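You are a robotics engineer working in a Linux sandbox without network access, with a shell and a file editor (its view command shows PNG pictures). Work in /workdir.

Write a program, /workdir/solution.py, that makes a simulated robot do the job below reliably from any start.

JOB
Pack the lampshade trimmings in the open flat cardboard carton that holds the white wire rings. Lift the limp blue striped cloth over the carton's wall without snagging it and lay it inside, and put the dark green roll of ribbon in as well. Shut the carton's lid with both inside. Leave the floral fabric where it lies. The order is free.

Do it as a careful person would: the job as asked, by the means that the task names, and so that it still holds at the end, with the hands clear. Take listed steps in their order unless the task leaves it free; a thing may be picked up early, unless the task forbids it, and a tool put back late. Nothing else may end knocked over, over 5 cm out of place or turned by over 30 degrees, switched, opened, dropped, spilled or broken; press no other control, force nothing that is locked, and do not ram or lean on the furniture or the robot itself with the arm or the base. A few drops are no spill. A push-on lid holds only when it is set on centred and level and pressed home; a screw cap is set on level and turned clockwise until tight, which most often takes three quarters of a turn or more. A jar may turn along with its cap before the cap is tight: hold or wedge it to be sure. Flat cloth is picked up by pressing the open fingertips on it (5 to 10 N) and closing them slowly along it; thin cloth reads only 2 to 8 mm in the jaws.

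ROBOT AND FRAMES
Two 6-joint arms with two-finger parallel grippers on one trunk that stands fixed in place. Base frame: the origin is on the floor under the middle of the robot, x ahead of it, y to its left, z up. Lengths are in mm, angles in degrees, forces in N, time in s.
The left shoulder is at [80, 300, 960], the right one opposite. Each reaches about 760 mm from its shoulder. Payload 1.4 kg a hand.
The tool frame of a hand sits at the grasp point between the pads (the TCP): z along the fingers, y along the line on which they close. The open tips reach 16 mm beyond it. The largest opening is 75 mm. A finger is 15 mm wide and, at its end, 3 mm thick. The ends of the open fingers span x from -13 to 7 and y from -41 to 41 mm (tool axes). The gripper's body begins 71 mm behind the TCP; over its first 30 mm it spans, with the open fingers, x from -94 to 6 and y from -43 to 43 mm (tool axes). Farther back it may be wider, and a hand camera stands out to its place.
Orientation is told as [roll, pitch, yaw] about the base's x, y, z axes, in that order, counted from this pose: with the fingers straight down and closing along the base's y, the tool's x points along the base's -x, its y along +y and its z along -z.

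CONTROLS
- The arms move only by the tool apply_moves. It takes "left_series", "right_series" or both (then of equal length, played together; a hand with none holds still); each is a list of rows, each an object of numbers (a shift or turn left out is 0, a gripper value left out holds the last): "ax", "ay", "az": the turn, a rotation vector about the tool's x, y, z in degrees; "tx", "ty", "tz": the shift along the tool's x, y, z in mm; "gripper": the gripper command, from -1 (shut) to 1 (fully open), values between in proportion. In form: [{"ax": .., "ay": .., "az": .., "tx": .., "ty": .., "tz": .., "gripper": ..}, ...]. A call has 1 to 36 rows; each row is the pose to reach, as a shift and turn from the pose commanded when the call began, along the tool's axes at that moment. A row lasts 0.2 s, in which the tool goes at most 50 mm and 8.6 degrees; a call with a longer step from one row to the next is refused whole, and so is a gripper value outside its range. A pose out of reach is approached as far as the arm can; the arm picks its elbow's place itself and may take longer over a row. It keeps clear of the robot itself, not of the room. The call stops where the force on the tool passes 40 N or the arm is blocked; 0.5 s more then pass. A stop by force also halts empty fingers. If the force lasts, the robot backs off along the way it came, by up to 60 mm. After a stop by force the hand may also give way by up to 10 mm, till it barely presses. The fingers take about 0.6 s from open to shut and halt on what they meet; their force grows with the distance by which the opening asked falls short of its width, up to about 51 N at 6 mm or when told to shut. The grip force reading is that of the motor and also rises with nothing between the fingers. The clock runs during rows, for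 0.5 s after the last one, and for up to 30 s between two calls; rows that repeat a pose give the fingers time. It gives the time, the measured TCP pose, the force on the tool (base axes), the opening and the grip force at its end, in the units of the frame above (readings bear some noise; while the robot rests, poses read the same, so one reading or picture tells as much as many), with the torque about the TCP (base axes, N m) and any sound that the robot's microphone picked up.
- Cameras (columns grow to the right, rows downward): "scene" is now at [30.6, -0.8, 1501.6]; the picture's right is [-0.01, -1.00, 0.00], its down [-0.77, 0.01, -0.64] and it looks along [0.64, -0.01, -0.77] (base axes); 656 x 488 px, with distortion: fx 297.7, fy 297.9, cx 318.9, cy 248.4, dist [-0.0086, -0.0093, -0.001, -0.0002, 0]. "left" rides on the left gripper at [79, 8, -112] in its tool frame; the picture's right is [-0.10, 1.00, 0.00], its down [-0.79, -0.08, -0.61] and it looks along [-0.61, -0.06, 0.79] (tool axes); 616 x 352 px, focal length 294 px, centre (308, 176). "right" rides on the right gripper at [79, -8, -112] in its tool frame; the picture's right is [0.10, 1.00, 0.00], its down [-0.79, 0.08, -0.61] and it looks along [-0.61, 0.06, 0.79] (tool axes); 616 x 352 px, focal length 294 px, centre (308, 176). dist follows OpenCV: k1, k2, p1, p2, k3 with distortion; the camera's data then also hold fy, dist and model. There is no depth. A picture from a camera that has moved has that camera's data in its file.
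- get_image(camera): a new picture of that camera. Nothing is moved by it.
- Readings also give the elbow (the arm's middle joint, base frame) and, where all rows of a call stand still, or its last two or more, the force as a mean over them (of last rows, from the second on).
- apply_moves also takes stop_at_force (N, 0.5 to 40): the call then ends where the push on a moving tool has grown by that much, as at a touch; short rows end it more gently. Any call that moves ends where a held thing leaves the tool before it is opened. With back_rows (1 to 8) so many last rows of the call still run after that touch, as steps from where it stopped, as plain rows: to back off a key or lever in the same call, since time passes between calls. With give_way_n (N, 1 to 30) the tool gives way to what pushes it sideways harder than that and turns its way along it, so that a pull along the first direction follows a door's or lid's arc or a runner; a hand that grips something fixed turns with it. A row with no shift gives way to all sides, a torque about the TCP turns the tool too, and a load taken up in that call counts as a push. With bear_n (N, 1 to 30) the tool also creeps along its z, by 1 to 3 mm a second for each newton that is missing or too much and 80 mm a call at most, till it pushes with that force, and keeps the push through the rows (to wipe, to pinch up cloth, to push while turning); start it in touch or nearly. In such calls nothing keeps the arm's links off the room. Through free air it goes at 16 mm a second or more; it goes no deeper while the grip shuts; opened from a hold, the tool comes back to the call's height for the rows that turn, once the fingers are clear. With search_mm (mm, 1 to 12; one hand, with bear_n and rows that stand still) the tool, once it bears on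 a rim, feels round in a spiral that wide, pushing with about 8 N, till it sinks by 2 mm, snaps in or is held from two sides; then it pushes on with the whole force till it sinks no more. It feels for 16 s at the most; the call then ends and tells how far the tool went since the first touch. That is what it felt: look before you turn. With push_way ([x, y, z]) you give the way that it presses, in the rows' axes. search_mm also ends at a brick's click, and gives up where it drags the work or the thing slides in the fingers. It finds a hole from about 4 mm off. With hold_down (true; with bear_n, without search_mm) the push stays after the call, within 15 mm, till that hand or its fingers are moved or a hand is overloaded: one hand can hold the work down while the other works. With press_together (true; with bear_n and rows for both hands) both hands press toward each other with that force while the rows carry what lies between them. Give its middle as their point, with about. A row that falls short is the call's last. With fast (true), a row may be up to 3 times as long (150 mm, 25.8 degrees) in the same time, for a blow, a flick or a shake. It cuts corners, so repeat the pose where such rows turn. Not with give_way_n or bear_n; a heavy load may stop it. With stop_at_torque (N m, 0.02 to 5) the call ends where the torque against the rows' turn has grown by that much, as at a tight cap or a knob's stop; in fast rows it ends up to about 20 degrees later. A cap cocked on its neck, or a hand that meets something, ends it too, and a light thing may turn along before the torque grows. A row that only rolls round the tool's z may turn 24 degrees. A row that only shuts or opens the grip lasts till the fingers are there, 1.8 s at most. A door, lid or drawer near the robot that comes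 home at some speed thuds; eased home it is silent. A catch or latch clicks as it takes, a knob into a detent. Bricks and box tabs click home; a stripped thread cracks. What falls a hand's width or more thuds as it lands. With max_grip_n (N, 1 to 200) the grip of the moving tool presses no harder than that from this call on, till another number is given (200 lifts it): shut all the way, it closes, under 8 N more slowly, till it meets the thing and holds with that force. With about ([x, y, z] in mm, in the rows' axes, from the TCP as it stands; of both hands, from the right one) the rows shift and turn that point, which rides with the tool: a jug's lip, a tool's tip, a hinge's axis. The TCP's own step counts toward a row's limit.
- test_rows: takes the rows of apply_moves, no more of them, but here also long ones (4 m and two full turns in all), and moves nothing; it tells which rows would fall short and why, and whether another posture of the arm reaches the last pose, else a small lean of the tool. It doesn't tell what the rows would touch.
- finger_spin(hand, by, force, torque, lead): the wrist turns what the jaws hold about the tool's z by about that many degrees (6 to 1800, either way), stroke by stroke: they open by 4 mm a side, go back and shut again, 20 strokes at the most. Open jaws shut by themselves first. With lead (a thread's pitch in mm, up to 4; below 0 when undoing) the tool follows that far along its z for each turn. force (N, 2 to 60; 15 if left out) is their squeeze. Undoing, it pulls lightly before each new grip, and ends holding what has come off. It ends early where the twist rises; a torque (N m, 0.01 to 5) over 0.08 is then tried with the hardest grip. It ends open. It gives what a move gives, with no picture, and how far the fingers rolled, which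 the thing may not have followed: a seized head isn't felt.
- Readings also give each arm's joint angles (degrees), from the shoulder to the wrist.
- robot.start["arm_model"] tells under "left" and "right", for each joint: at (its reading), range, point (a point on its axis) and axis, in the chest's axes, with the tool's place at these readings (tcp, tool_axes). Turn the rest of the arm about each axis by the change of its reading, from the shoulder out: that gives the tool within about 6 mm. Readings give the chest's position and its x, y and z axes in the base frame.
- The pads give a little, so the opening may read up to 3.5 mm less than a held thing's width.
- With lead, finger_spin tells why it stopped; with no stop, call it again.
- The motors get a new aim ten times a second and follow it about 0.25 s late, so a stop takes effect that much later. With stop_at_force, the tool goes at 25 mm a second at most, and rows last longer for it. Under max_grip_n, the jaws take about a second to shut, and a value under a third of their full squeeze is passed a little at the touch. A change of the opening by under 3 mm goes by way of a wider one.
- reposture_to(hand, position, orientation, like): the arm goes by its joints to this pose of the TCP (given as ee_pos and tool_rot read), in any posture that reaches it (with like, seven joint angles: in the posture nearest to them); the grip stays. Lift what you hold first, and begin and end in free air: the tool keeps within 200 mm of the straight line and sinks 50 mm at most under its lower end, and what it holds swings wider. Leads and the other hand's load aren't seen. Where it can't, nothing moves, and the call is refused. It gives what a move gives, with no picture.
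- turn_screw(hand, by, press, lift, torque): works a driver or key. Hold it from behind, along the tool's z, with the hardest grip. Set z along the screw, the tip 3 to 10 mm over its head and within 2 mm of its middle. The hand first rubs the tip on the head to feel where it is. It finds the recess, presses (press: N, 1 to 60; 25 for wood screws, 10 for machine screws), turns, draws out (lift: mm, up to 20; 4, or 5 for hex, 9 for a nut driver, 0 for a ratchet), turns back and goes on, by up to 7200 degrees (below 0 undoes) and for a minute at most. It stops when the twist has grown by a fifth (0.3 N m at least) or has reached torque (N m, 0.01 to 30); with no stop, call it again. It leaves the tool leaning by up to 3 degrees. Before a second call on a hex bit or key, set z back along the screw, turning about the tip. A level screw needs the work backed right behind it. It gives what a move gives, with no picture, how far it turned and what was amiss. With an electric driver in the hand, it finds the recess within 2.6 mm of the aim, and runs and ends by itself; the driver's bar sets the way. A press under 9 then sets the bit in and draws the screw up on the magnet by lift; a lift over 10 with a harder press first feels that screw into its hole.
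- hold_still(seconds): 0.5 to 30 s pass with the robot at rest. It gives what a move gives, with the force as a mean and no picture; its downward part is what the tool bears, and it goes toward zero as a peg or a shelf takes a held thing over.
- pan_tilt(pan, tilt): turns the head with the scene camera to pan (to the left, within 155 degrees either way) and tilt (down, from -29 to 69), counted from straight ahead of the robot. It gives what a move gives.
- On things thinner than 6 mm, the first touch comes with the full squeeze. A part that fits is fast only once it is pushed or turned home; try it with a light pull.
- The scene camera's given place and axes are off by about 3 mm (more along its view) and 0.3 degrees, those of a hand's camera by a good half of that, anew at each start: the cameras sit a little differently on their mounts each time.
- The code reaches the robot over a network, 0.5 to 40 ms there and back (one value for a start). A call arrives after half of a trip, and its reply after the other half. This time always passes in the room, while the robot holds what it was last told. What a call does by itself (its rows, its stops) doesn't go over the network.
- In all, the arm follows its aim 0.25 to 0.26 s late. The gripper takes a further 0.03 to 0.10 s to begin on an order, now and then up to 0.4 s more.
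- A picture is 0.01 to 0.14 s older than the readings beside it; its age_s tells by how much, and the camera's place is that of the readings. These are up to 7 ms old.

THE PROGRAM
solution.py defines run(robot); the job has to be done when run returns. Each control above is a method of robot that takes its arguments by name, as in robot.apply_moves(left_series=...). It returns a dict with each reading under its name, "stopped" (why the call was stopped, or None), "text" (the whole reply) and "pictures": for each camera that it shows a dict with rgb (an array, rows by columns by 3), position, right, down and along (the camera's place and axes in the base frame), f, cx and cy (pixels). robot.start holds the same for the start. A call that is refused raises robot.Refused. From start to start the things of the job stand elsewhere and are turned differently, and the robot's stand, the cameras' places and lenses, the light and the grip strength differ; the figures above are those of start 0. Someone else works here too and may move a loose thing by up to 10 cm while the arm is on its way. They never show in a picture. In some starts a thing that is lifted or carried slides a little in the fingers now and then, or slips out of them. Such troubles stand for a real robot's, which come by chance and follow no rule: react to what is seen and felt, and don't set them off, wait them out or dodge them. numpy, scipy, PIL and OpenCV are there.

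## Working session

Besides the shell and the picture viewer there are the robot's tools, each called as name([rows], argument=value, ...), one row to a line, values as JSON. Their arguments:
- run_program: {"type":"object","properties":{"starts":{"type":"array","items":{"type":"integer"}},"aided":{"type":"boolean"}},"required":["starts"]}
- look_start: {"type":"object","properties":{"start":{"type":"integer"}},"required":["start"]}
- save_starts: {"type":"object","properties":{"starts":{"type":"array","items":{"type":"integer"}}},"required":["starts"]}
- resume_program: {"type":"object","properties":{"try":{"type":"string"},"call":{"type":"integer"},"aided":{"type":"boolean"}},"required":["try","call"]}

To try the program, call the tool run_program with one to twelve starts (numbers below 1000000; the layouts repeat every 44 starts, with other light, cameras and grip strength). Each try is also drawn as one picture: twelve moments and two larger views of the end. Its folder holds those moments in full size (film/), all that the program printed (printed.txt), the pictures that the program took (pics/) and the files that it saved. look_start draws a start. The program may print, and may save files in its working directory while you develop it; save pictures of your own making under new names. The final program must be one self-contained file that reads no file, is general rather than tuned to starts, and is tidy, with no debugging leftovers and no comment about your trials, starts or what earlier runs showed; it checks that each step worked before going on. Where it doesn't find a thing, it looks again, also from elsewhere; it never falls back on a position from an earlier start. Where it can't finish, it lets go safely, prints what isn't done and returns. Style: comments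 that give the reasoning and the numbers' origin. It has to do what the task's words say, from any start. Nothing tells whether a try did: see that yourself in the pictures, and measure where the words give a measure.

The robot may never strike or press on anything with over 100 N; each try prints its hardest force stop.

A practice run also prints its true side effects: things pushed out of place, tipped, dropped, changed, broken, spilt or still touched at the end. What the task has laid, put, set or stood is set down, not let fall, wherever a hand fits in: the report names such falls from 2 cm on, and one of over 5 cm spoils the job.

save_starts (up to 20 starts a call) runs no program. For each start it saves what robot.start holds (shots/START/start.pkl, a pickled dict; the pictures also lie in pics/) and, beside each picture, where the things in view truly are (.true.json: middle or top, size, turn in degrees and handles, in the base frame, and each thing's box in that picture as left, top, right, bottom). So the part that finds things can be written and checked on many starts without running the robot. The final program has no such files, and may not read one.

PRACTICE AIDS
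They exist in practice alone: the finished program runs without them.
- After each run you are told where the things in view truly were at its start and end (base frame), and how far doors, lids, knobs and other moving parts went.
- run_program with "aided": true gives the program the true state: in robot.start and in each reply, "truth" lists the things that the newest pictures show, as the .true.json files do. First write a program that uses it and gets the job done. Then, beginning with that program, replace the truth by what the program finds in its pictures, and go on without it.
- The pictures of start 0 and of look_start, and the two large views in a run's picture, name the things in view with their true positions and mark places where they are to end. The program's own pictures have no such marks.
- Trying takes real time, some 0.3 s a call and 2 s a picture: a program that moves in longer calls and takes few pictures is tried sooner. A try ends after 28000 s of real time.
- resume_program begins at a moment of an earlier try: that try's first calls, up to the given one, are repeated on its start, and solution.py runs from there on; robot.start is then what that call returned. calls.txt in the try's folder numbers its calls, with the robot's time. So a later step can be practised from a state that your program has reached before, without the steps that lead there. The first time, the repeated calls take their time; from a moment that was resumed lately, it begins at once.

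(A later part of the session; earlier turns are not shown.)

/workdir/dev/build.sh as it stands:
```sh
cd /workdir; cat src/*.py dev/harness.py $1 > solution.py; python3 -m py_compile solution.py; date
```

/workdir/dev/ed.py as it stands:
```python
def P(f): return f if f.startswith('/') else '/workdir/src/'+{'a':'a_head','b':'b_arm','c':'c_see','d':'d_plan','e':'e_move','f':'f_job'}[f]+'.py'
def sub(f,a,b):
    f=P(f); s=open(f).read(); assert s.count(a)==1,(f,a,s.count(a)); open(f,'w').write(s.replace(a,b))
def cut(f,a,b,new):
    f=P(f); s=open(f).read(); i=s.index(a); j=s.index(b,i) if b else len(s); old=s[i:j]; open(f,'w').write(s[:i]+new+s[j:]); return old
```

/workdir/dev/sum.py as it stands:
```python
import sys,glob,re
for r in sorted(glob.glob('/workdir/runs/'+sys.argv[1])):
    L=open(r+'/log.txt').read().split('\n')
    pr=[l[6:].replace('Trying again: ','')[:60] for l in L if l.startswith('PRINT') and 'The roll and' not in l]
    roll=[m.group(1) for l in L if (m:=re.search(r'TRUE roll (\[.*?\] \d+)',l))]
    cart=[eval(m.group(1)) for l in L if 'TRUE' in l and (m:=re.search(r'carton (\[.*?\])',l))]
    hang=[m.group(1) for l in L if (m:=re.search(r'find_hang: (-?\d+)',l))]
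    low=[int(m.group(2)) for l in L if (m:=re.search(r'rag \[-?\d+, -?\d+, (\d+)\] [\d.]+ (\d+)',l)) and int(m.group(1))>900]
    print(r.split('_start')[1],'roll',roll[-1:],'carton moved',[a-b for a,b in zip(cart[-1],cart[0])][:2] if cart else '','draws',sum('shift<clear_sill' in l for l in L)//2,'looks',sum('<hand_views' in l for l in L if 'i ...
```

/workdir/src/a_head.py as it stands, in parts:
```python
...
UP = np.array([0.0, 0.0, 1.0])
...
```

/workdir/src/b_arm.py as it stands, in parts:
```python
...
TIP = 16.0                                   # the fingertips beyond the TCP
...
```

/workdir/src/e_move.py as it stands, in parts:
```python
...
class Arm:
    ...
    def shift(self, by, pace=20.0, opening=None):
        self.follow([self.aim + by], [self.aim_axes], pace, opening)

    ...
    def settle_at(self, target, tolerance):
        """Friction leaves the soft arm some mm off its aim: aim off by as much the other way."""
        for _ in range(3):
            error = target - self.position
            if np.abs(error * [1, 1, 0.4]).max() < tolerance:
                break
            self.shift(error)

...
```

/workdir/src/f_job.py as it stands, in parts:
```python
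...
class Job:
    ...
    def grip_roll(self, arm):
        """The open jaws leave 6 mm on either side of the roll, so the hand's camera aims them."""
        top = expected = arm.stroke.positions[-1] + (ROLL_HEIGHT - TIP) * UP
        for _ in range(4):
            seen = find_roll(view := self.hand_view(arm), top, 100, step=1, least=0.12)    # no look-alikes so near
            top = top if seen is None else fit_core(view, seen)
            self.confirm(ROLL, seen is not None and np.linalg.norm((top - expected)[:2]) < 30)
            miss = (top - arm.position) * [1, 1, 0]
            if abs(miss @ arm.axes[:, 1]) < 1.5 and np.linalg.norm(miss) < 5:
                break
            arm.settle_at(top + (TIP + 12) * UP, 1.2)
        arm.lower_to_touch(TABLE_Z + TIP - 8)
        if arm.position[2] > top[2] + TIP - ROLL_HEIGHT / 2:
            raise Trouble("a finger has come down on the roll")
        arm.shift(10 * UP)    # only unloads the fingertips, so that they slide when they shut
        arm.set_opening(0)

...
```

```bash
cd /workdir; python3 dev/sum.py '014*'; sed -n 1,75p runs/014_start49/log.txt | cut -c1-200
```

```text
46 roll ['[614, 18, 782] 8'] carton moved [2, 1] draws 0 looks 0 hang ['0'] low 915 click 1 []
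47 roll ['[448, -29, 780] 4'] carton moved [1, -1] draws 0 looks 0 hang ['74'] low 957 click 1 ['the ribbon roll is no longer where it was']
49 roll ['[533, -58, 777] 0'] carton moved [-16, 19] draws 1 looks 0 hang ['0'] low 889 click 1 ['a finger has come down on the roll']
52 roll ['[509, 4, 779] 3'] carton moved [0, 0] draws 0 looks 0 hang ['68'] low 934 click 1 []
54 roll ['[466, -92, 782] 9'] carton moved [0, 0] draws 0 looks 0 hang ['125'] low 927 click 1 []
75 roll ['[533, -35, 777] 0'] carton moved [-9, 17] draws 1 looks 0 hang ['78'] low 907 click 1 []
1 t=1.1 set_opening<draw_back l [398.1, 303.5, 884.5] F[0.0, 1.2, -0.1] w 0.0 g 40.7  
         TRUE roll [338, 117, 786] 0 ; rag [483, 204, 788] 821.0 773.0; carton [605, -100, 798] 0 ; lid 105.1
2 t=3.8 draw_back<carry_out l [258.0, 429.3, 968.7] F[-0.5, -0.8, -1.2] w 0.0 g 40.7  
3 t=5.1 set_opening<draw_back r [306.1, -300.3, 884.5] F[-0.5, 0.3, 0.2] w 0.0 g 36.3  
4 t=6.5 draw_back<carry_out r [223.4, -300.1, 956.2] F[-0.7, -0.6, -2.5] w 0.0 g 35.7  
5 t=7.6 turn_head<survey r [223.4, -300.1, 956.2] F[0.3, -1.2, -3.4] w 0.0 g 36.5  
6 image scene head_view<survey
      find_table: [[0.7, 0.7, 0.0], [-0.7, 0.7, 0.0], [-0.7, -0.7, 0.0], [0.7, -0.7, 0.0]], [1045.1, 120.2, -179.6, 603.9] (0.0s)
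      fit_carton: carton 601 -97 yaw 133.6 lid 105.5 (6.6s)
      find_sill: None (0.0s)
      find_sill: Sill(corner=array([ 708.42849891, -171.02734521, 1000.        ]), outward=array([ 0.70710678, -0.70710678,  0.        ]), onward=array([ 0.70710678,  0.70710678, -0.        ])) (0.0s)
7 image scene head_view<see_carton_again
      fit_carton: carton 600 -97 yaw 133.6 lid 105.5 (2.3s)
8 image scene head_view<locate
      find_roll: [334.0, 120.0, 801.0] (0.2s)
      plan_pick: left cost 0.0 end [334. 120. 788.] lean 0 q [ 33.  34. 106.  40.  90.  -0.] (0.7s)
      plan_pick: left cost 1.6 end [334. 120. 788.] lean 25 q [ 33.  17. 135.   3.  90.  -0.] (0.6s)
      plan_pick: right cost 1.5 end [334. 120. 788.] lean 16 q [57. 55. 67. 42. 88. -8.] (0.6s)
      plan_pick: right cost 1.6 end [334. 120. 788.] lean 25 q [57. 48. 83. 24. 90.  0.] (0.7s)
      plan_put: left cost 28.6 end [562. -61. 780.] lean 34 q [37. 72. 41. 33. 93. -8.] (0.5s)
      plan_put: left cost 11.0 end [559. -67. 779.] lean 36 q [36. 70. 46. 29. 88. -8.] (0.4s)
      plan_put: right cost 510.2 end [591. -48. 780.] lean 50 q [ 34.  67.  54.  35. 136.  72.] (0.4s)
      plan_put: right cost 545.6 end [586. -54. 780.] lean 50 q [ 34.  67.  53.  38. 136.  72.] (0.4s)
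9 t=23.7 travel<enter l [263.7, 168.5, 914.2] F[4.0, -0.6, 0.3] w 74.9 g 0.0  
10 t=25.4 pick_up<pack l [332.0, 123.8, 843.6] F[-2.8, 2.3, 1.2] w 74.9 g 0.1  
11 image left hand_view<grip_roll
      find_roll: [348.0, 90.0, 801.0] (0.0s)
      fit_core: [324.0, 112.5, 825.7] (0.1s)
12 t=26.2 shift<settle_at l [324.3, 110.7, 848.0] F[0.6, 0.8, -3.5] w 74.9 g 0.0  
13 t=27.0 shift<settle_at l [323.3, 111.3, 853.2] F[1.5, -0.3, -4.3] w 74.9 g 0.2  
14 image left hand_view<grip_roll
      find_roll: [325.0, 108.5, 825.7] (0.0s)
      fit_core: [324.2, 108.9, 827.0] (0.1s)
15 t=27.8 shift<lower_to_touch l [324.9, 110.8, 853.4] F[1.6, -0.4, 0.5] w 74.9 g 0.0  
16 t=28.6 shift<lower_to_touch l [327.3, 109.1, 853.0] F[-0.7, 0.5, 2.2] w 74.9 g 0.1  
PRINT Trying again: a finger has come down on the roll
17 t=30.3 withdraw<travel l [265.7, 165.0, 913.3] F[1.0, -3.5, -1.1] w 74.9 g 0.0  
18 t=32.8 travel<park l [259.8, 428.7, 969.2] F[-4.4, -2.6, -2.4] w 0.0 g 40.7  
19 image scene head_view<see_carton_again
      fit_carton: carton 600 -96 yaw 133.2 lid 105.5 (2.3s)
20 image scene head_view<locate
      find_roll: [334.0, 120.0, 801.0] (0.2s)
      plan_pick: left cost 0.0 end [334. 120. 788.] lean 0 q [ 33.  34. 106.  40.  90.  -0.] (0.8s)
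      plan_pick: left cost 1.6 end [334. 120. 788.] lean 25 q [ 33.  17. 135.   3.  90.  -0.] (0.7s)
      plan_pick: right cost 1.5 end [334. 120. 788.] lean 16 q [57. 55. 67. 42. 88. -8.] (0.6s)
      plan_pick: right cost 1.6 end [334. 120. 788.] lean 25 q [57. 48. 83. 24. 90.  0.] (0.7s)
      plan_put: left cost 32.0 end [588. -40. 780.] lean 37 q [ 32.  72.  42.  29.  85. -12.] (0.3s)
      plan_put: left cost 10.7 end [541. -86. 779.] lean 37 q [37. 69. 48. 27. 80. -8.] (0.3s)
      plan_put: right cost 798.1 end [609. -31. 779.] lean 51 q [ 35.  78.  32.  46. 136.  73.] (0.4s)
      plan_put: right cost 790.3 end [602. -39. 779.] lean 51 q [ 35.  78.  32.  49. 137.  74.] (0.3s)
21 t=42.2 travel<enter l [263.6, 167.2, 913.8] F[2.0, 0.3, 1.9] w 74.6 g 0.1  
22 t=43.9 pick_up<pack l [331.9, 123.8, 843.2] F[-3.1, 2.7, -0.7] w 74.6 g 0.0  
23 image left hand_view<grip_roll
      find_roll: [349.0, 90.0, 801.0] (0.0s)
      fit_core: [324.2, 111.7, 825.7] (0.1s)
24 t=44.8 shift<settle_at l [324.5, 111.1, 848.4] F[0.6, 1.1, -2.8] w 74.6 g 0.0  
25 t=45.5 shift<settle_at l [324.2, 111.0, 853.7] F[0.9, 0.5, -1.8] w 74.6 g 0.1  
26 image left hand_view<grip_roll
      find_roll: [326.2, 107.7, 825.7] (0.0s)
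      fit_core: [324.5, 108.7, 826.9] (0.1s)
27 t=46.4 shift<settle_at l [325.7, 108.6, 856.0] F[-0.2, 1.2, -2.8] w 74.6 g 0.0  
28 t=47.1 shift<settle_at l [325.3, 107.7, 856.0] F[1.2, 0.7, -0.8] w 74.6 g 0.1  
29 image left hand_view<grip_roll
      find_roll: [324.5, 107.7, 826.9] (0.0s)
      fit_core: [324.5, 107.7, 826.9] (0.1s)
30 t=47.9 shift<lower_to_touch l [326.9, 106.6, 855.6] F[2.3, 0.4, 0.6] w 74.6 g 0.2  
31 t=48.7 shift<lower_to_touch l [326.8, 105.9, 853.1] F[-0.6, 0.2, 2.4] w 74.6 g 0.1  
32 t=49.4 shift<lower_to_touch l [326.7, 106.4, 847.5] F[-0.3, 0.9, 1.7] w 74.6 g 0.1  
33 t=50.1 shift<lower_to_touch l [326.4, 106.0, 842.2] F[0.4, 1.0, 1.1] w 74.6 g 0.1  
34 t=50.9 shift<lower_to_touch l [326.7, 105.8, 837.9] F[0.9, 0.1, 2.4] w 74.6 g 0.0  
35 t=51.6 shift<lower_to_touch l [326.9, 105.4, 832.5] F[0.5, 0.1, 2.7] w 74.6 g 0.1  
36 t=52.4 shift<lower_to_touch l [326.8, 105.5, 828.3] F[1.3, 0.2, 1.9] w 74.6 g 0.1  
37 t=53.1 shift<lower_to_touch l [327.2, 105.6, 823.2] F[0.2, 0.3, 2.2] w 74.6 g 0.0  
38 t=53.8 shift<lower_to_touch l [326.3, 106.1, 818.0] F[0.1, -0.6, 1.6] w 74.6 g 0.0  
39 t=54.6 shift<lower_to_touch l [326.7, 105.2, 813.1] F[0.0, -0.3, 3.3] w 74.6 g 0.0  
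```

```bash
cd /workdir && sed -n 76,130p runs/014_start49/log.txt | cut -c1-200; for s in 46 47 52 54 75; do echo == $s; grep -n -A28 -m1 "fit_core" runs/014_start$s/log.txt | cut -c1-120| sed -E 's/ F\[[^]]*\]//' | grep -v image; done
```

```text
40 t=55.3 shift<lower_to_touch l [327.2, 105.6, 808.4] F[2.1, -2.1, 2.0] w 74.6 g 0.0  
41 t=56.0 shift<lower_to_touch l [327.0, 105.0, 803.3] F[-0.9, 0.2, 2.3] w 74.6 g 0.0  
42 t=56.8 shift<lower_to_touch l [327.1, 105.3, 798.5] F[-0.4, 0.0, 1.3] w 74.6 g 0.0  
43 t=57.5 shift<lower_to_touch l [327.0, 104.7, 797.8] F[-1.4, 1.1, 8.2] w 74.6 g 0.0  
44 t=58.2 shift<lower_to_touch l [327.2, 104.8, 797.0] F[-2.9, 2.9, 12.2] w 74.4 g 0.1  
45 t=59.0 shift<grip_roll l [327.2, 105.0, 798.4] F[-0.2, 0.1, 3.2] w 74.6 g 0.0  
46 t=60.4 set_opening<grip_roll l [327.3, 104.9, 798.3] F[0.0, -0.1, 3.4] w 61.9 g 52.3  
         TRUE roll [337, 116, 786] 0 ; rag [483, 204, 788] 821.0 773.0; carton [605, -100, 798] 0 ; lid 105.1
47 t=62.3 withdraw<pick_up l [330.9, 122.4, 900.4] F[-0.5, 0.2, -3.4] w 61.9 g 52.8  
         TRUE roll [339, 131, 887] 2 ; rag [483, 204, 788] 821.0 773.0; carton [605, -100, 798] 0 ; lid 105.1
48 image scene head_view<see_carton_again
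      fit_carton: carton 601 -97 yaw 133.6 lid 105.5 (1.4s)
49 t=66.6 travel<enter l [542.1, -83.0, 910.2] F[-12.2, 8.9, -2.2] w 61.9 g 52.7  
         TRUE roll [553, -75, 886] 16 ; rag [483, 204, 788] 821.0 773.0; carton [605, -100, 798] 0 ; lid 105.1
50 image scene head_view<see_carton_again
         TRUE roll [554, -75, 886] 16 ; rag [483, 204, 788] 821.0 773.0; carton [605, -100, 798] 0 ; lid 105.1
      fit_carton: carton 603 -97 yaw 133.6 lid 106.0 (1.5s)
51 t=70.2 set_down<pack l [541.5, -85.8, 804.4] F[6.7, -4.3, 3.3] w 61.9 g 53.0  
         TRUE roll [550, -75, 782] 9 ; rag [483, 204, 788] 821.0 773.0; carton [605, -100, 798] 0 ; lid 105.1
52 t=70.9 shift<lower_to_touch l [542.2, -86.0, 803.6] F[3.5, -2.3, 6.6] w 61.9 g 52.3  
53 t=71.7 shift<lower_to_touch l [542.6, -86.1, 803.2] F[4.1, -2.7, 7.8] w 61.9 g 52.3  
         TRUE roll [551, -75, 782] 9 ; rag [483, 204, 788] 821.0 773.0; carton [605, -101, 798] 0 ; lid 105.1
54 t=72.4 shift<set_down l [542.6, -86.4, 804.3] F[6.1, -3.6, 3.4] w 61.9 g 52.9  
55 t=73.3 set_opening<release l [542.6, -86.5, 802.8] F[0.6, 0.7, 1.8] w 74.9 g 0.1  
         TRUE roll [551, -77, 777] 0 ; rag [483, 204, 788] 821.0 773.0; carton [605, -101, 798] 0 ; lid 105.1
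56 t=75.3 withdraw<travel l [540.3, -83.8, 896.7] F[5.6, -4.1, -1.0] w 74.9 g 0.0  
57 t=79.4 travel<park l [263.8, 430.1, 970.8] F[2.8, 2.4, 1.3] w 0.0 g 41.0  
58 image scene head_view<see_carton_again
      fit_carton: carton 604 -97 yaw 134.0 lid 106.0 (2.0s)
59 image scene head_view<locate
      find_roll: [540.0, -74.0, 801.0] (0.2s)
60 image scene head_view<see_carton_again
      fit_carton: carton 604 -97 yaw 134.0 lid 106.0 (2.2s)
61 image scene head_view<locate
      find_cloth: (1944, 3) mean [477. 220. 792.] (0.3s)
      judge_cloth: [476.0, 220.0, 792.0], False (0.0s)
      plan_pick: left cost 0.2 end [476. 220. 788.] lean 3 q [11. 51. 76. 51. 90. -0.] (0.7s)
      plan_pick: right cost 59887.5 end [476. 220. 788.] lean 40 q [51. 86. 14. 41. 90. -0.] (0.8s)
      plan_put: left cost 8.7 end [626. -91. 799.] lean 44 q [  39.   73.   47.   16.   93. -102.] (0.4s)
62 t=88.3 travel<enter l [440.9, 226.1, 915.6] F[-7.8, 1.6, -1.6] w 74.9 g 0.1  
63 t=89.8 pick_up<pack l [474.2, 219.5, 847.1] F[-6.4, 1.5, -0.1] w 74.9 g 0.1  
64 image left hand_view<grip_cloth
      find_cloth: (1894, 3) mean [485. 204. 792.] (0.0s)
65 t=91.4 grip_cloth<pick_up l [479.8, 218.5, 796.6] F[0.3, 0.4, 2.1] w 74.9 g 0.0  
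         TRUE roll [551, -77, 777] 0 ; rag [484, 203, 785] 813.0 773.0; carton [605, -101, 798] 0 ; lid 105.1
66 t=92.2 shift<lower_to_touch l [480.1, 218.2, 793.6] F[2.2, -0.5, 3.1] w 74.9 g 0.0  
         TRUE roll [551, -77, 777] 0 ; rag [484, 203, 784] 810.0 773.0; carton [605, -101, 798] 0 ; lid 105.1
67 t=92.9 shift<lower_to_touch l [480.9, 218.3, 792.2] F[-0.1, -0.3, 3.1] w 74.9 g 0.0  
68 t=93.6 shift<lower_to_touch l [481.6, 218.0, 791.1] F[4.1, -1.0, 4.7] w 74.9 g 0.0  
         TRUE roll [551, -77, 777] 0 ; rag [485, 203, 783] 810.0 773.0; carton [605, -101, 798] 0 ; lid 105.1
69 t=105.5 set_opening<grip_cloth l [480.9, 213.1, 789.8] F[-0.9, -0.3, 6.1] w 7.2 g 18.6  
         TRUE roll [551, -77, 777] 0 ; rag [486, 206, 786] 820.0 773.0; carton [605, -101, 798] 0 ; lid 105.1
70 t=108.6 withdraw<pick_up l [476.8, 219.2, 1007.1] F[0.9, -0.5, -3.2] w 6.7 g 16.7  
         TRUE roll [551, -77, 777] 0 ; rag [486, 215, 989] 1032.0 930.0; carton [605, -101, 798] 0 ; lid 105.1
71 image scene head_view<pick_up
== 46
28:      fit_core: [215.2, 139.8, 812.8] (0.1s)
29-12 t=24.9 shift<settle_at l [213.3, 142.5, 835.7] w 74.5 g 0.0  
30-13 t=25.7 shift<settle_at l [213.2, 141.5, 838.8] w 74.5 g 0.2  
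31-14 t=26.4 shift<settle_at l [216.1, 138.8, 841.8] w 74.5 g 0.1  
33-      find_roll: [216.2, 140.8, 812.8] (0.0s)
34-      fit_core: [215.7, 140.3, 812.8] (0.1s)
35-16 t=27.3 shift<lower_to_touch l [217.4, 137.9, 840.4] w 74.5 g 0.1  
36-17 t=28.0 shift<lower_to_touch l [219.4, 135.8, 837.9] w 74.5 g 0.2  
37-18 t=28.7 shift<lower_to_touch l [219.8, 135.4, 832.6] w 74.5 g 0.1  
38-19 t=29.5 shift<lower_to_touch l [219.1, 135.4, 828.2] w 74.5 g 0.1  
39-20 t=30.2 shift<lower_to_touch l [219.5, 135.1, 822.5] w 74.5 g 0.2  
40-21 t=30.9 shift<lower_to_touch l [219.3, 134.9, 817.2] w 74.5 g 0.0  
41-22 t=31.6 shift<lower_to_touch l [219.2, 135.0, 812.3] w 74.5 g 0.0  
42-23 t=32.3 shift<lower_to_touch l [219.2, 134.7, 807.8] w 74.5 g 0.1  
43-24 t=33.0 shift<lower_to_touch l [219.1, 135.1, 803.2] w 74.5 g 0.1  
44-25 t=33.8 shift<lower_to_touch l [219.0, 135.0, 797.7] w 74.5 g 0.0  
45-26 t=34.5 shift<lower_to_touch l [219.4, 134.5, 795.4] w 74.5 g 0.0  
46-27 t=35.2 shift<lower_to_touch l [219.5, 134.1, 794.9] w 74.5 g 0.2  
47-28 t=35.9 shift<lower_to_touch l [220.1, 133.7, 794.6] w 74.5 g 0.0  
48-29 t=36.6 shift<grip_roll l [219.5, 134.3, 795.5] w 74.5 g 0.1  
49-30 t=38.1 set_opening<grip_roll l [218.8, 134.1, 795.3] w 64.4 g 54.8  
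50-         TRUE roll [221, 125, 787] 1 ; rag [413, 204, 788] 821.0 773.0; carton [556, -25, 798] 0 ; lid 105.1
51-31 t=40.0 withdraw<pick_up l [222.5, 132.2, 901.3] w 63.5 g 55.1  
52-         TRUE roll [223, 123, 879] 3 ; rag [413, 204, 788] 821.0 773.0; carton [556, -25, 798] 0 ; lid 105.1
54-      fit_carton: carton 557 -19 yaw 142.0 lid 105.5 (1.6s)
55-33 t=48.2 travel<enter l [608.3, 38.5, 908.3] w 62.1 g 55.6  
56-         TRUE roll [609, 23, 908] 26 ; rag [413, 204, 788] 821.0 773.0; carton [556, -25, 798] 0 ; lid 105.1
== 47
30:      fit_core: [310.6, 105.4, 812.0] (0.1s)
31-PRINT Trying again: the ribbon roll is no longer where it was
32-12 t=25.9 withdraw<travel r [313.9, 41.9, 905.1] w 74.6 g 0.1  
33-         TRUE roll [309, 121, 786] 0 ; rag [413, 204, 788] 821.0 773.0; carton [516, -49, 798] 0 ; lid 105.0
34-13 t=28.8 travel<park r [224.8, -300.5, 961.2] w 0.0 g 37.1  
36-      fit_carton: carton 515 -41 yaw -44.8 lid 103.5 (1.5s)
38-      find_roll: [308.0, 124.0, 801.0] (0.2s)
39-      plan_pick: left cost 0.0 end [308. 124. 788.] lean 0 q [ 35.  30. 113.  37.  90.   0.] (0.6s)
40-      plan_pick: left cost 1.6 end [308. 124. 788.] lean 25 q [ 35.  13. 140.   2.  87.  -6.] (0.6s)
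41-      plan_pick: right cost 1.7 end [308. 124. 788.] lean 18 q [59. 51. 75. 36. 87. -9.] (0.6s)
42-      plan_pick: right cost 1.6 end [308. 124. 788.] lean 25 q [60. 45. 87. 23. 90. -0.] (0.6s)
43-      plan_put: left cost 2.0 end [446. -18. 779.] lean 8 q [ 40.  66.  47.  59.  88. -14.] (0.3s)
44-      plan_put: left cost 1.2 end [450. -23. 780.] lean 22 q [39. 52. 76. 30. 88. -5.] (0.3s)
45-      plan_put: right cost 0.4 end [ 480. -112.  780.] lean 17 q [ 24.  46.  86.  32.  84. -19.] (0.3s)
46-      plan_put: right cost 1.1 end [448. -75. 780.] lean 20 q [ 30.  42.  95.  24.  85. -14.] (0.3s)
47-16 t=36.7 travel<enter l [281.9, 145.2, 913.0] w 74.9 g 0.1  
48-17 t=38.2 pick_up<pack l [309.1, 124.1, 847.1] w 74.9 g 0.0  
50-      find_roll: [310.0, 129.0, 801.0] (0.0s)
51-      fit_core: [307.7, 131.2, 808.2] (0.1s)
52-19 t=39.1 shift<settle_at l [307.2, 128.2, 835.8] w 74.9 g 0.0  
53-20 t=39.8 shift<settle_at l [308.0, 131.7, 834.9] w 74.9 g 0.1  
55-      find_roll: [308.7, 132.2, 808.2] (0.0s)
56-      fit_core: [309.5, 131.5, 806.4] (0.1s)
57-22 t=40.6 shift<lower_to_touch l [307.3, 132.1, 831.4] w 74.9 g 0.0  
58-23 t=41.4 shift<lower_to_touch l [307.6, 132.1, 826.0] w 74.9 g 0.1  
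== 52
28:      fit_core: [294.7, 95.4, 803.7] (0.1s)
29-12 t=26.6 shift<settle_at l [296.2, 90.9, 835.4] w 75.0 g 0.0  
30-13 t=27.3 shift<settle_at l [295.8, 93.8, 831.3] w 75.0 g 0.1  
31-14 t=28.0 shift<settle_at l [294.1, 95.3, 829.9] w 75.0 g 0.1  
33-      find_roll: [294.7, 96.4, 803.7] (0.0s)
34-      fit_core: [295.2, 96.9, 803.7] (0.1s)
35-16 t=28.9 shift<settle_at l [295.4, 97.3, 829.6] w 75.0 g 0.2  
37-      find_roll: [295.2, 96.9, 803.7] (0.0s)
38-      fit_core: [297.0, 93.8, 801.2] (0.1s)
39-18 t=29.7 shift<lower_to_touch l [296.7, 96.2, 829.1] w 75.0 g 0.0  
40-19 t=30.4 shift<lower_to_touch l [297.3, 97.0, 824.3] w 75.0 g 0.0  
41-20 t=31.2 shift<lower_to_touch l [296.7, 97.3, 818.3] w 75.0 g 0.1  
42-21 t=31.9 shift<lower_to_touch l [297.2, 97.0, 814.7] w 75.0 g 0.0  
43-22 t=32.6 shift<lower_to_touch l [296.6, 97.1, 809.6] w 75.0 g 0.0  
44-23 t=33.3 shift<lower_to_touch l [297.2, 97.4, 804.0] w 75.0 g 0.1  
45-24 t=34.0 shift<lower_to_touch l [296.7, 97.6, 798.7] w 75.0 g 0.1  
46-25 t=34.8 shift<lower_to_touch l [297.4, 96.8, 794.5] w 75.0 g 0.0  
47-26 t=35.5 shift<lower_to_touch l [297.0, 97.0, 789.1] w 75.0 g 0.1  
48-27 t=36.2 shift<lower_to_touch l [297.3, 96.8, 787.9] w 74.9 g 0.0  
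49-28 t=36.9 shift<lower_to_touch l [297.6, 97.0, 787.4] w 74.9 g 0.0  
50-29 t=37.6 shift<grip_roll l [297.7, 97.1, 788.1] w 74.9 g 0.0  
51-30 t=39.1 set_opening<grip_roll l [298.0, 96.7, 788.1] w 64.8 g 56.8  
52-         TRUE roll [295, 96, 787] 0 ; rag [413, 204, 788] 821.0 773.0; carton [569, -14, 798] 0 ; lid 105.1
53-31 t=41.0 withdraw<pick_up l [290.4, 93.3, 901.1] w 64.8 g 56.9  
54-         TRUE roll [287, 92, 899] 2 ; rag [413, 204, 788] 821.0 773.0; carton [569, -14, 798] 0 ; lid 105.1
56-      fit_carton: carton 569 -14 yaw 138.8 lid 106.5 (1.6s)
== 54
28:      fit_core: [325.0, 52.3, 813.0] (0.1s)
29-12 t=25.4 shift<settle_at r [325.7, 51.8, 840.8] w 75.0 g 0.0  
31-      find_roll: [324.0, 53.3, 813.0] (0.0s)
32-      fit_core: [324.0, 52.8, 813.0] (0.1s)
33-14 t=26.2 shift<settle_at r [324.8, 53.9, 841.2] w 75.0 g 0.2  
35-      find_roll: [324.0, 52.8, 813.0] (0.0s)
36-      fit_core: [324.1, 51.9, 814.8] (0.1s)
37-16 t=27.1 shift<lower_to_touch r [325.7, 55.8, 839.7] w 75.0 g 0.0  
38-17 t=27.9 shift<lower_to_touch r [325.7, 56.5, 835.3] w 75.0 g 0.1  
39-18 t=28.6 shift<lower_to_touch r [325.3, 55.6, 828.8] w 75.0 g 0.3  
40-19 t=29.4 shift<lower_to_touch r [325.5, 55.7, 824.1] w 75.0 g 0.0  
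41-20 t=30.1 shift<lower_to_touch r [326.3, 57.2, 820.0] w 75.0 g 0.1  
42-21 t=30.9 shift<lower_to_touch r [325.3, 56.5, 815.2] w 75.0 g 0.1  
43-22 t=31.6 shift<lower_to_touch r [326.2, 56.9, 810.2] w 75.0 g 0.0  
44-23 t=32.4 shift<lower_to_touch r [325.3, 56.4, 805.1] w 75.0 g 0.0  
45-24 t=33.1 shift<lower_to_touch r [325.7, 56.2, 799.6] w 75.0 g 0.0  
46-25 t=33.9 shift<lower_to_touch r [325.4, 56.5, 794.5] w 75.0 g 0.1  
47-26 t=34.6 shift<lower_to_touch r [325.9, 57.3, 790.8] w 75.0 g 0.0  
48-27 t=35.4 shift<lower_to_touch r [325.7, 57.6, 790.3] w 75.0 g 0.1  
49-28 t=36.1 shift<lower_to_touch r [325.9, 57.4, 790.1] w 74.9 g 0.0  
50-29 t=36.9 shift<grip_roll r [326.2, 56.5, 790.9] w 75.0 g 0.1  
51-30 t=38.3 set_opening<grip_roll r [326.7, 56.6, 790.8] w 64.5 g 54.3  
52-         TRUE roll [330, 43, 786] 0 ; rag [413, 204, 788] 821.0 773.0; carton [538, -74, 798] 0 ; lid 105.1
53-31 t=40.2 withdraw<pick_up r [331.3, 43.6, 899.6] w 64.5 g 55.0  
54-         TRUE roll [332, 32, 894] 0 ; rag [413, 204, 788] 821.0 773.0; carton [538, -74, 798] 0 ; lid 105.1
56-      fit_carton: carton 547 -73 yaw -57.2 lid 106.0 (1.8s)
== 75
28:      fit_core: [400.8, 37.5, 816.6] (0.1s)
29-12 t=26.9 shift<settle_at l [401.2, 37.4, 844.1] w 74.9 g 0.1  
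31-      find_roll: [399.8, 37.5, 816.6] (0.0s)
32-      fit_core: [401.1, 34.6, 814.6] (0.1s)
33-14 t=27.8 shift<lower_to_touch l [404.1, 34.8, 841.8] w 74.9 g 0.0  
34-15 t=28.5 shift<lower_to_touch l [404.4, 34.5, 837.9] w 74.9 g 0.1  
35-16 t=29.2 shift<lower_to_touch l [404.3, 34.4, 832.9] w 74.9 g 0.1  
36-17 t=29.9 shift<lower_to_touch l [404.9, 34.1, 828.0] w 74.9 g 0.1  
37-18 t=30.6 shift<lower_to_touch l [404.6, 34.2, 822.6] w 74.9 g 0.0  
38-19 t=31.3 shift<lower_to_touch l [404.8, 33.7, 817.9] w 74.9 g 0.0  
39-20 t=32.0 shift<lower_to_touch l [404.5, 34.0, 811.7] w 74.9 g 0.1  
40-21 t=32.8 shift<lower_to_touch l [405.0, 33.4, 806.4] w 74.9 g 0.0  
41-22 t=33.5 shift<lower_to_touch l [405.3, 33.1, 801.2] w 74.9 g 0.1  
42-23 t=34.2 shift<lower_to_touch l [404.9, 34.4, 796.5] w 74.9 g 0.1  
43-24 t=34.9 shift<lower_to_touch l [405.3, 34.2, 795.8] w 74.9 g 0.0  
44-25 t=35.6 shift<lower_to_touch l [405.1, 33.3, 795.2] w 74.9 g 0.1  
45-26 t=36.3 shift<grip_roll l [405.1, 33.3, 796.1] w 74.9 g 0.2  
46-27 t=37.7 set_opening<grip_roll l [405.4, 33.4, 796.0] w 62.7 g 49.6  
47-         TRUE roll [407, 39, 787] 0 ; rag [483, 204, 788] 821.0 773.0; carton [585, -97, 798] 0 ; lid 105.1
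48-28 t=39.6 withdraw<pick_up l [401.4, 39.7, 896.6] w 62.7 g 49.4  
49-         TRUE roll [401, 43, 886] 2 ; rag [483, 204, 788] 821.0 773.0; carton [585, -97, 798] 0 ; lid 105.1
51-      fit_carton: carton 585 -96 yaw 113.6 lid 105.5 (1.6s)
52-30 t=45.5 travel<enter l [541.3, -53.9, 905.6] w 62.7 g 49.8  
53-         TRUE roll [545, -49, 893] 13 ; rag [483, 204, 788] 821.0 773.0; carton [585, -97, 798] 0 ; lid 105.1
55-      fit_carton: carton 585 -98 yaw 113.6 lid 105.0 (1.6s)
56-32 t=49.3 set_down<pack l [542.7, -57.9, 795.1] w 62.7 g 49.6  
```

```bash
cd /workdir/dev && python3 - <<'E'
from ed import *
sub('f','''            arm.settle_at(top + (TIP + 12) * UP, 1.2)
        arm.lower_to_touch''','''            arm.settle_at(top + (TIP + 12) * UP, 1.2)
        arm.shift(-10 * UP)    # friction swallows this much when the arm reverses, which would feel like a touch
        arm.lower_to_touch''')
E
cd .. && sh dev/build.sh
```

```text
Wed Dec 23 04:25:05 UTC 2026
```

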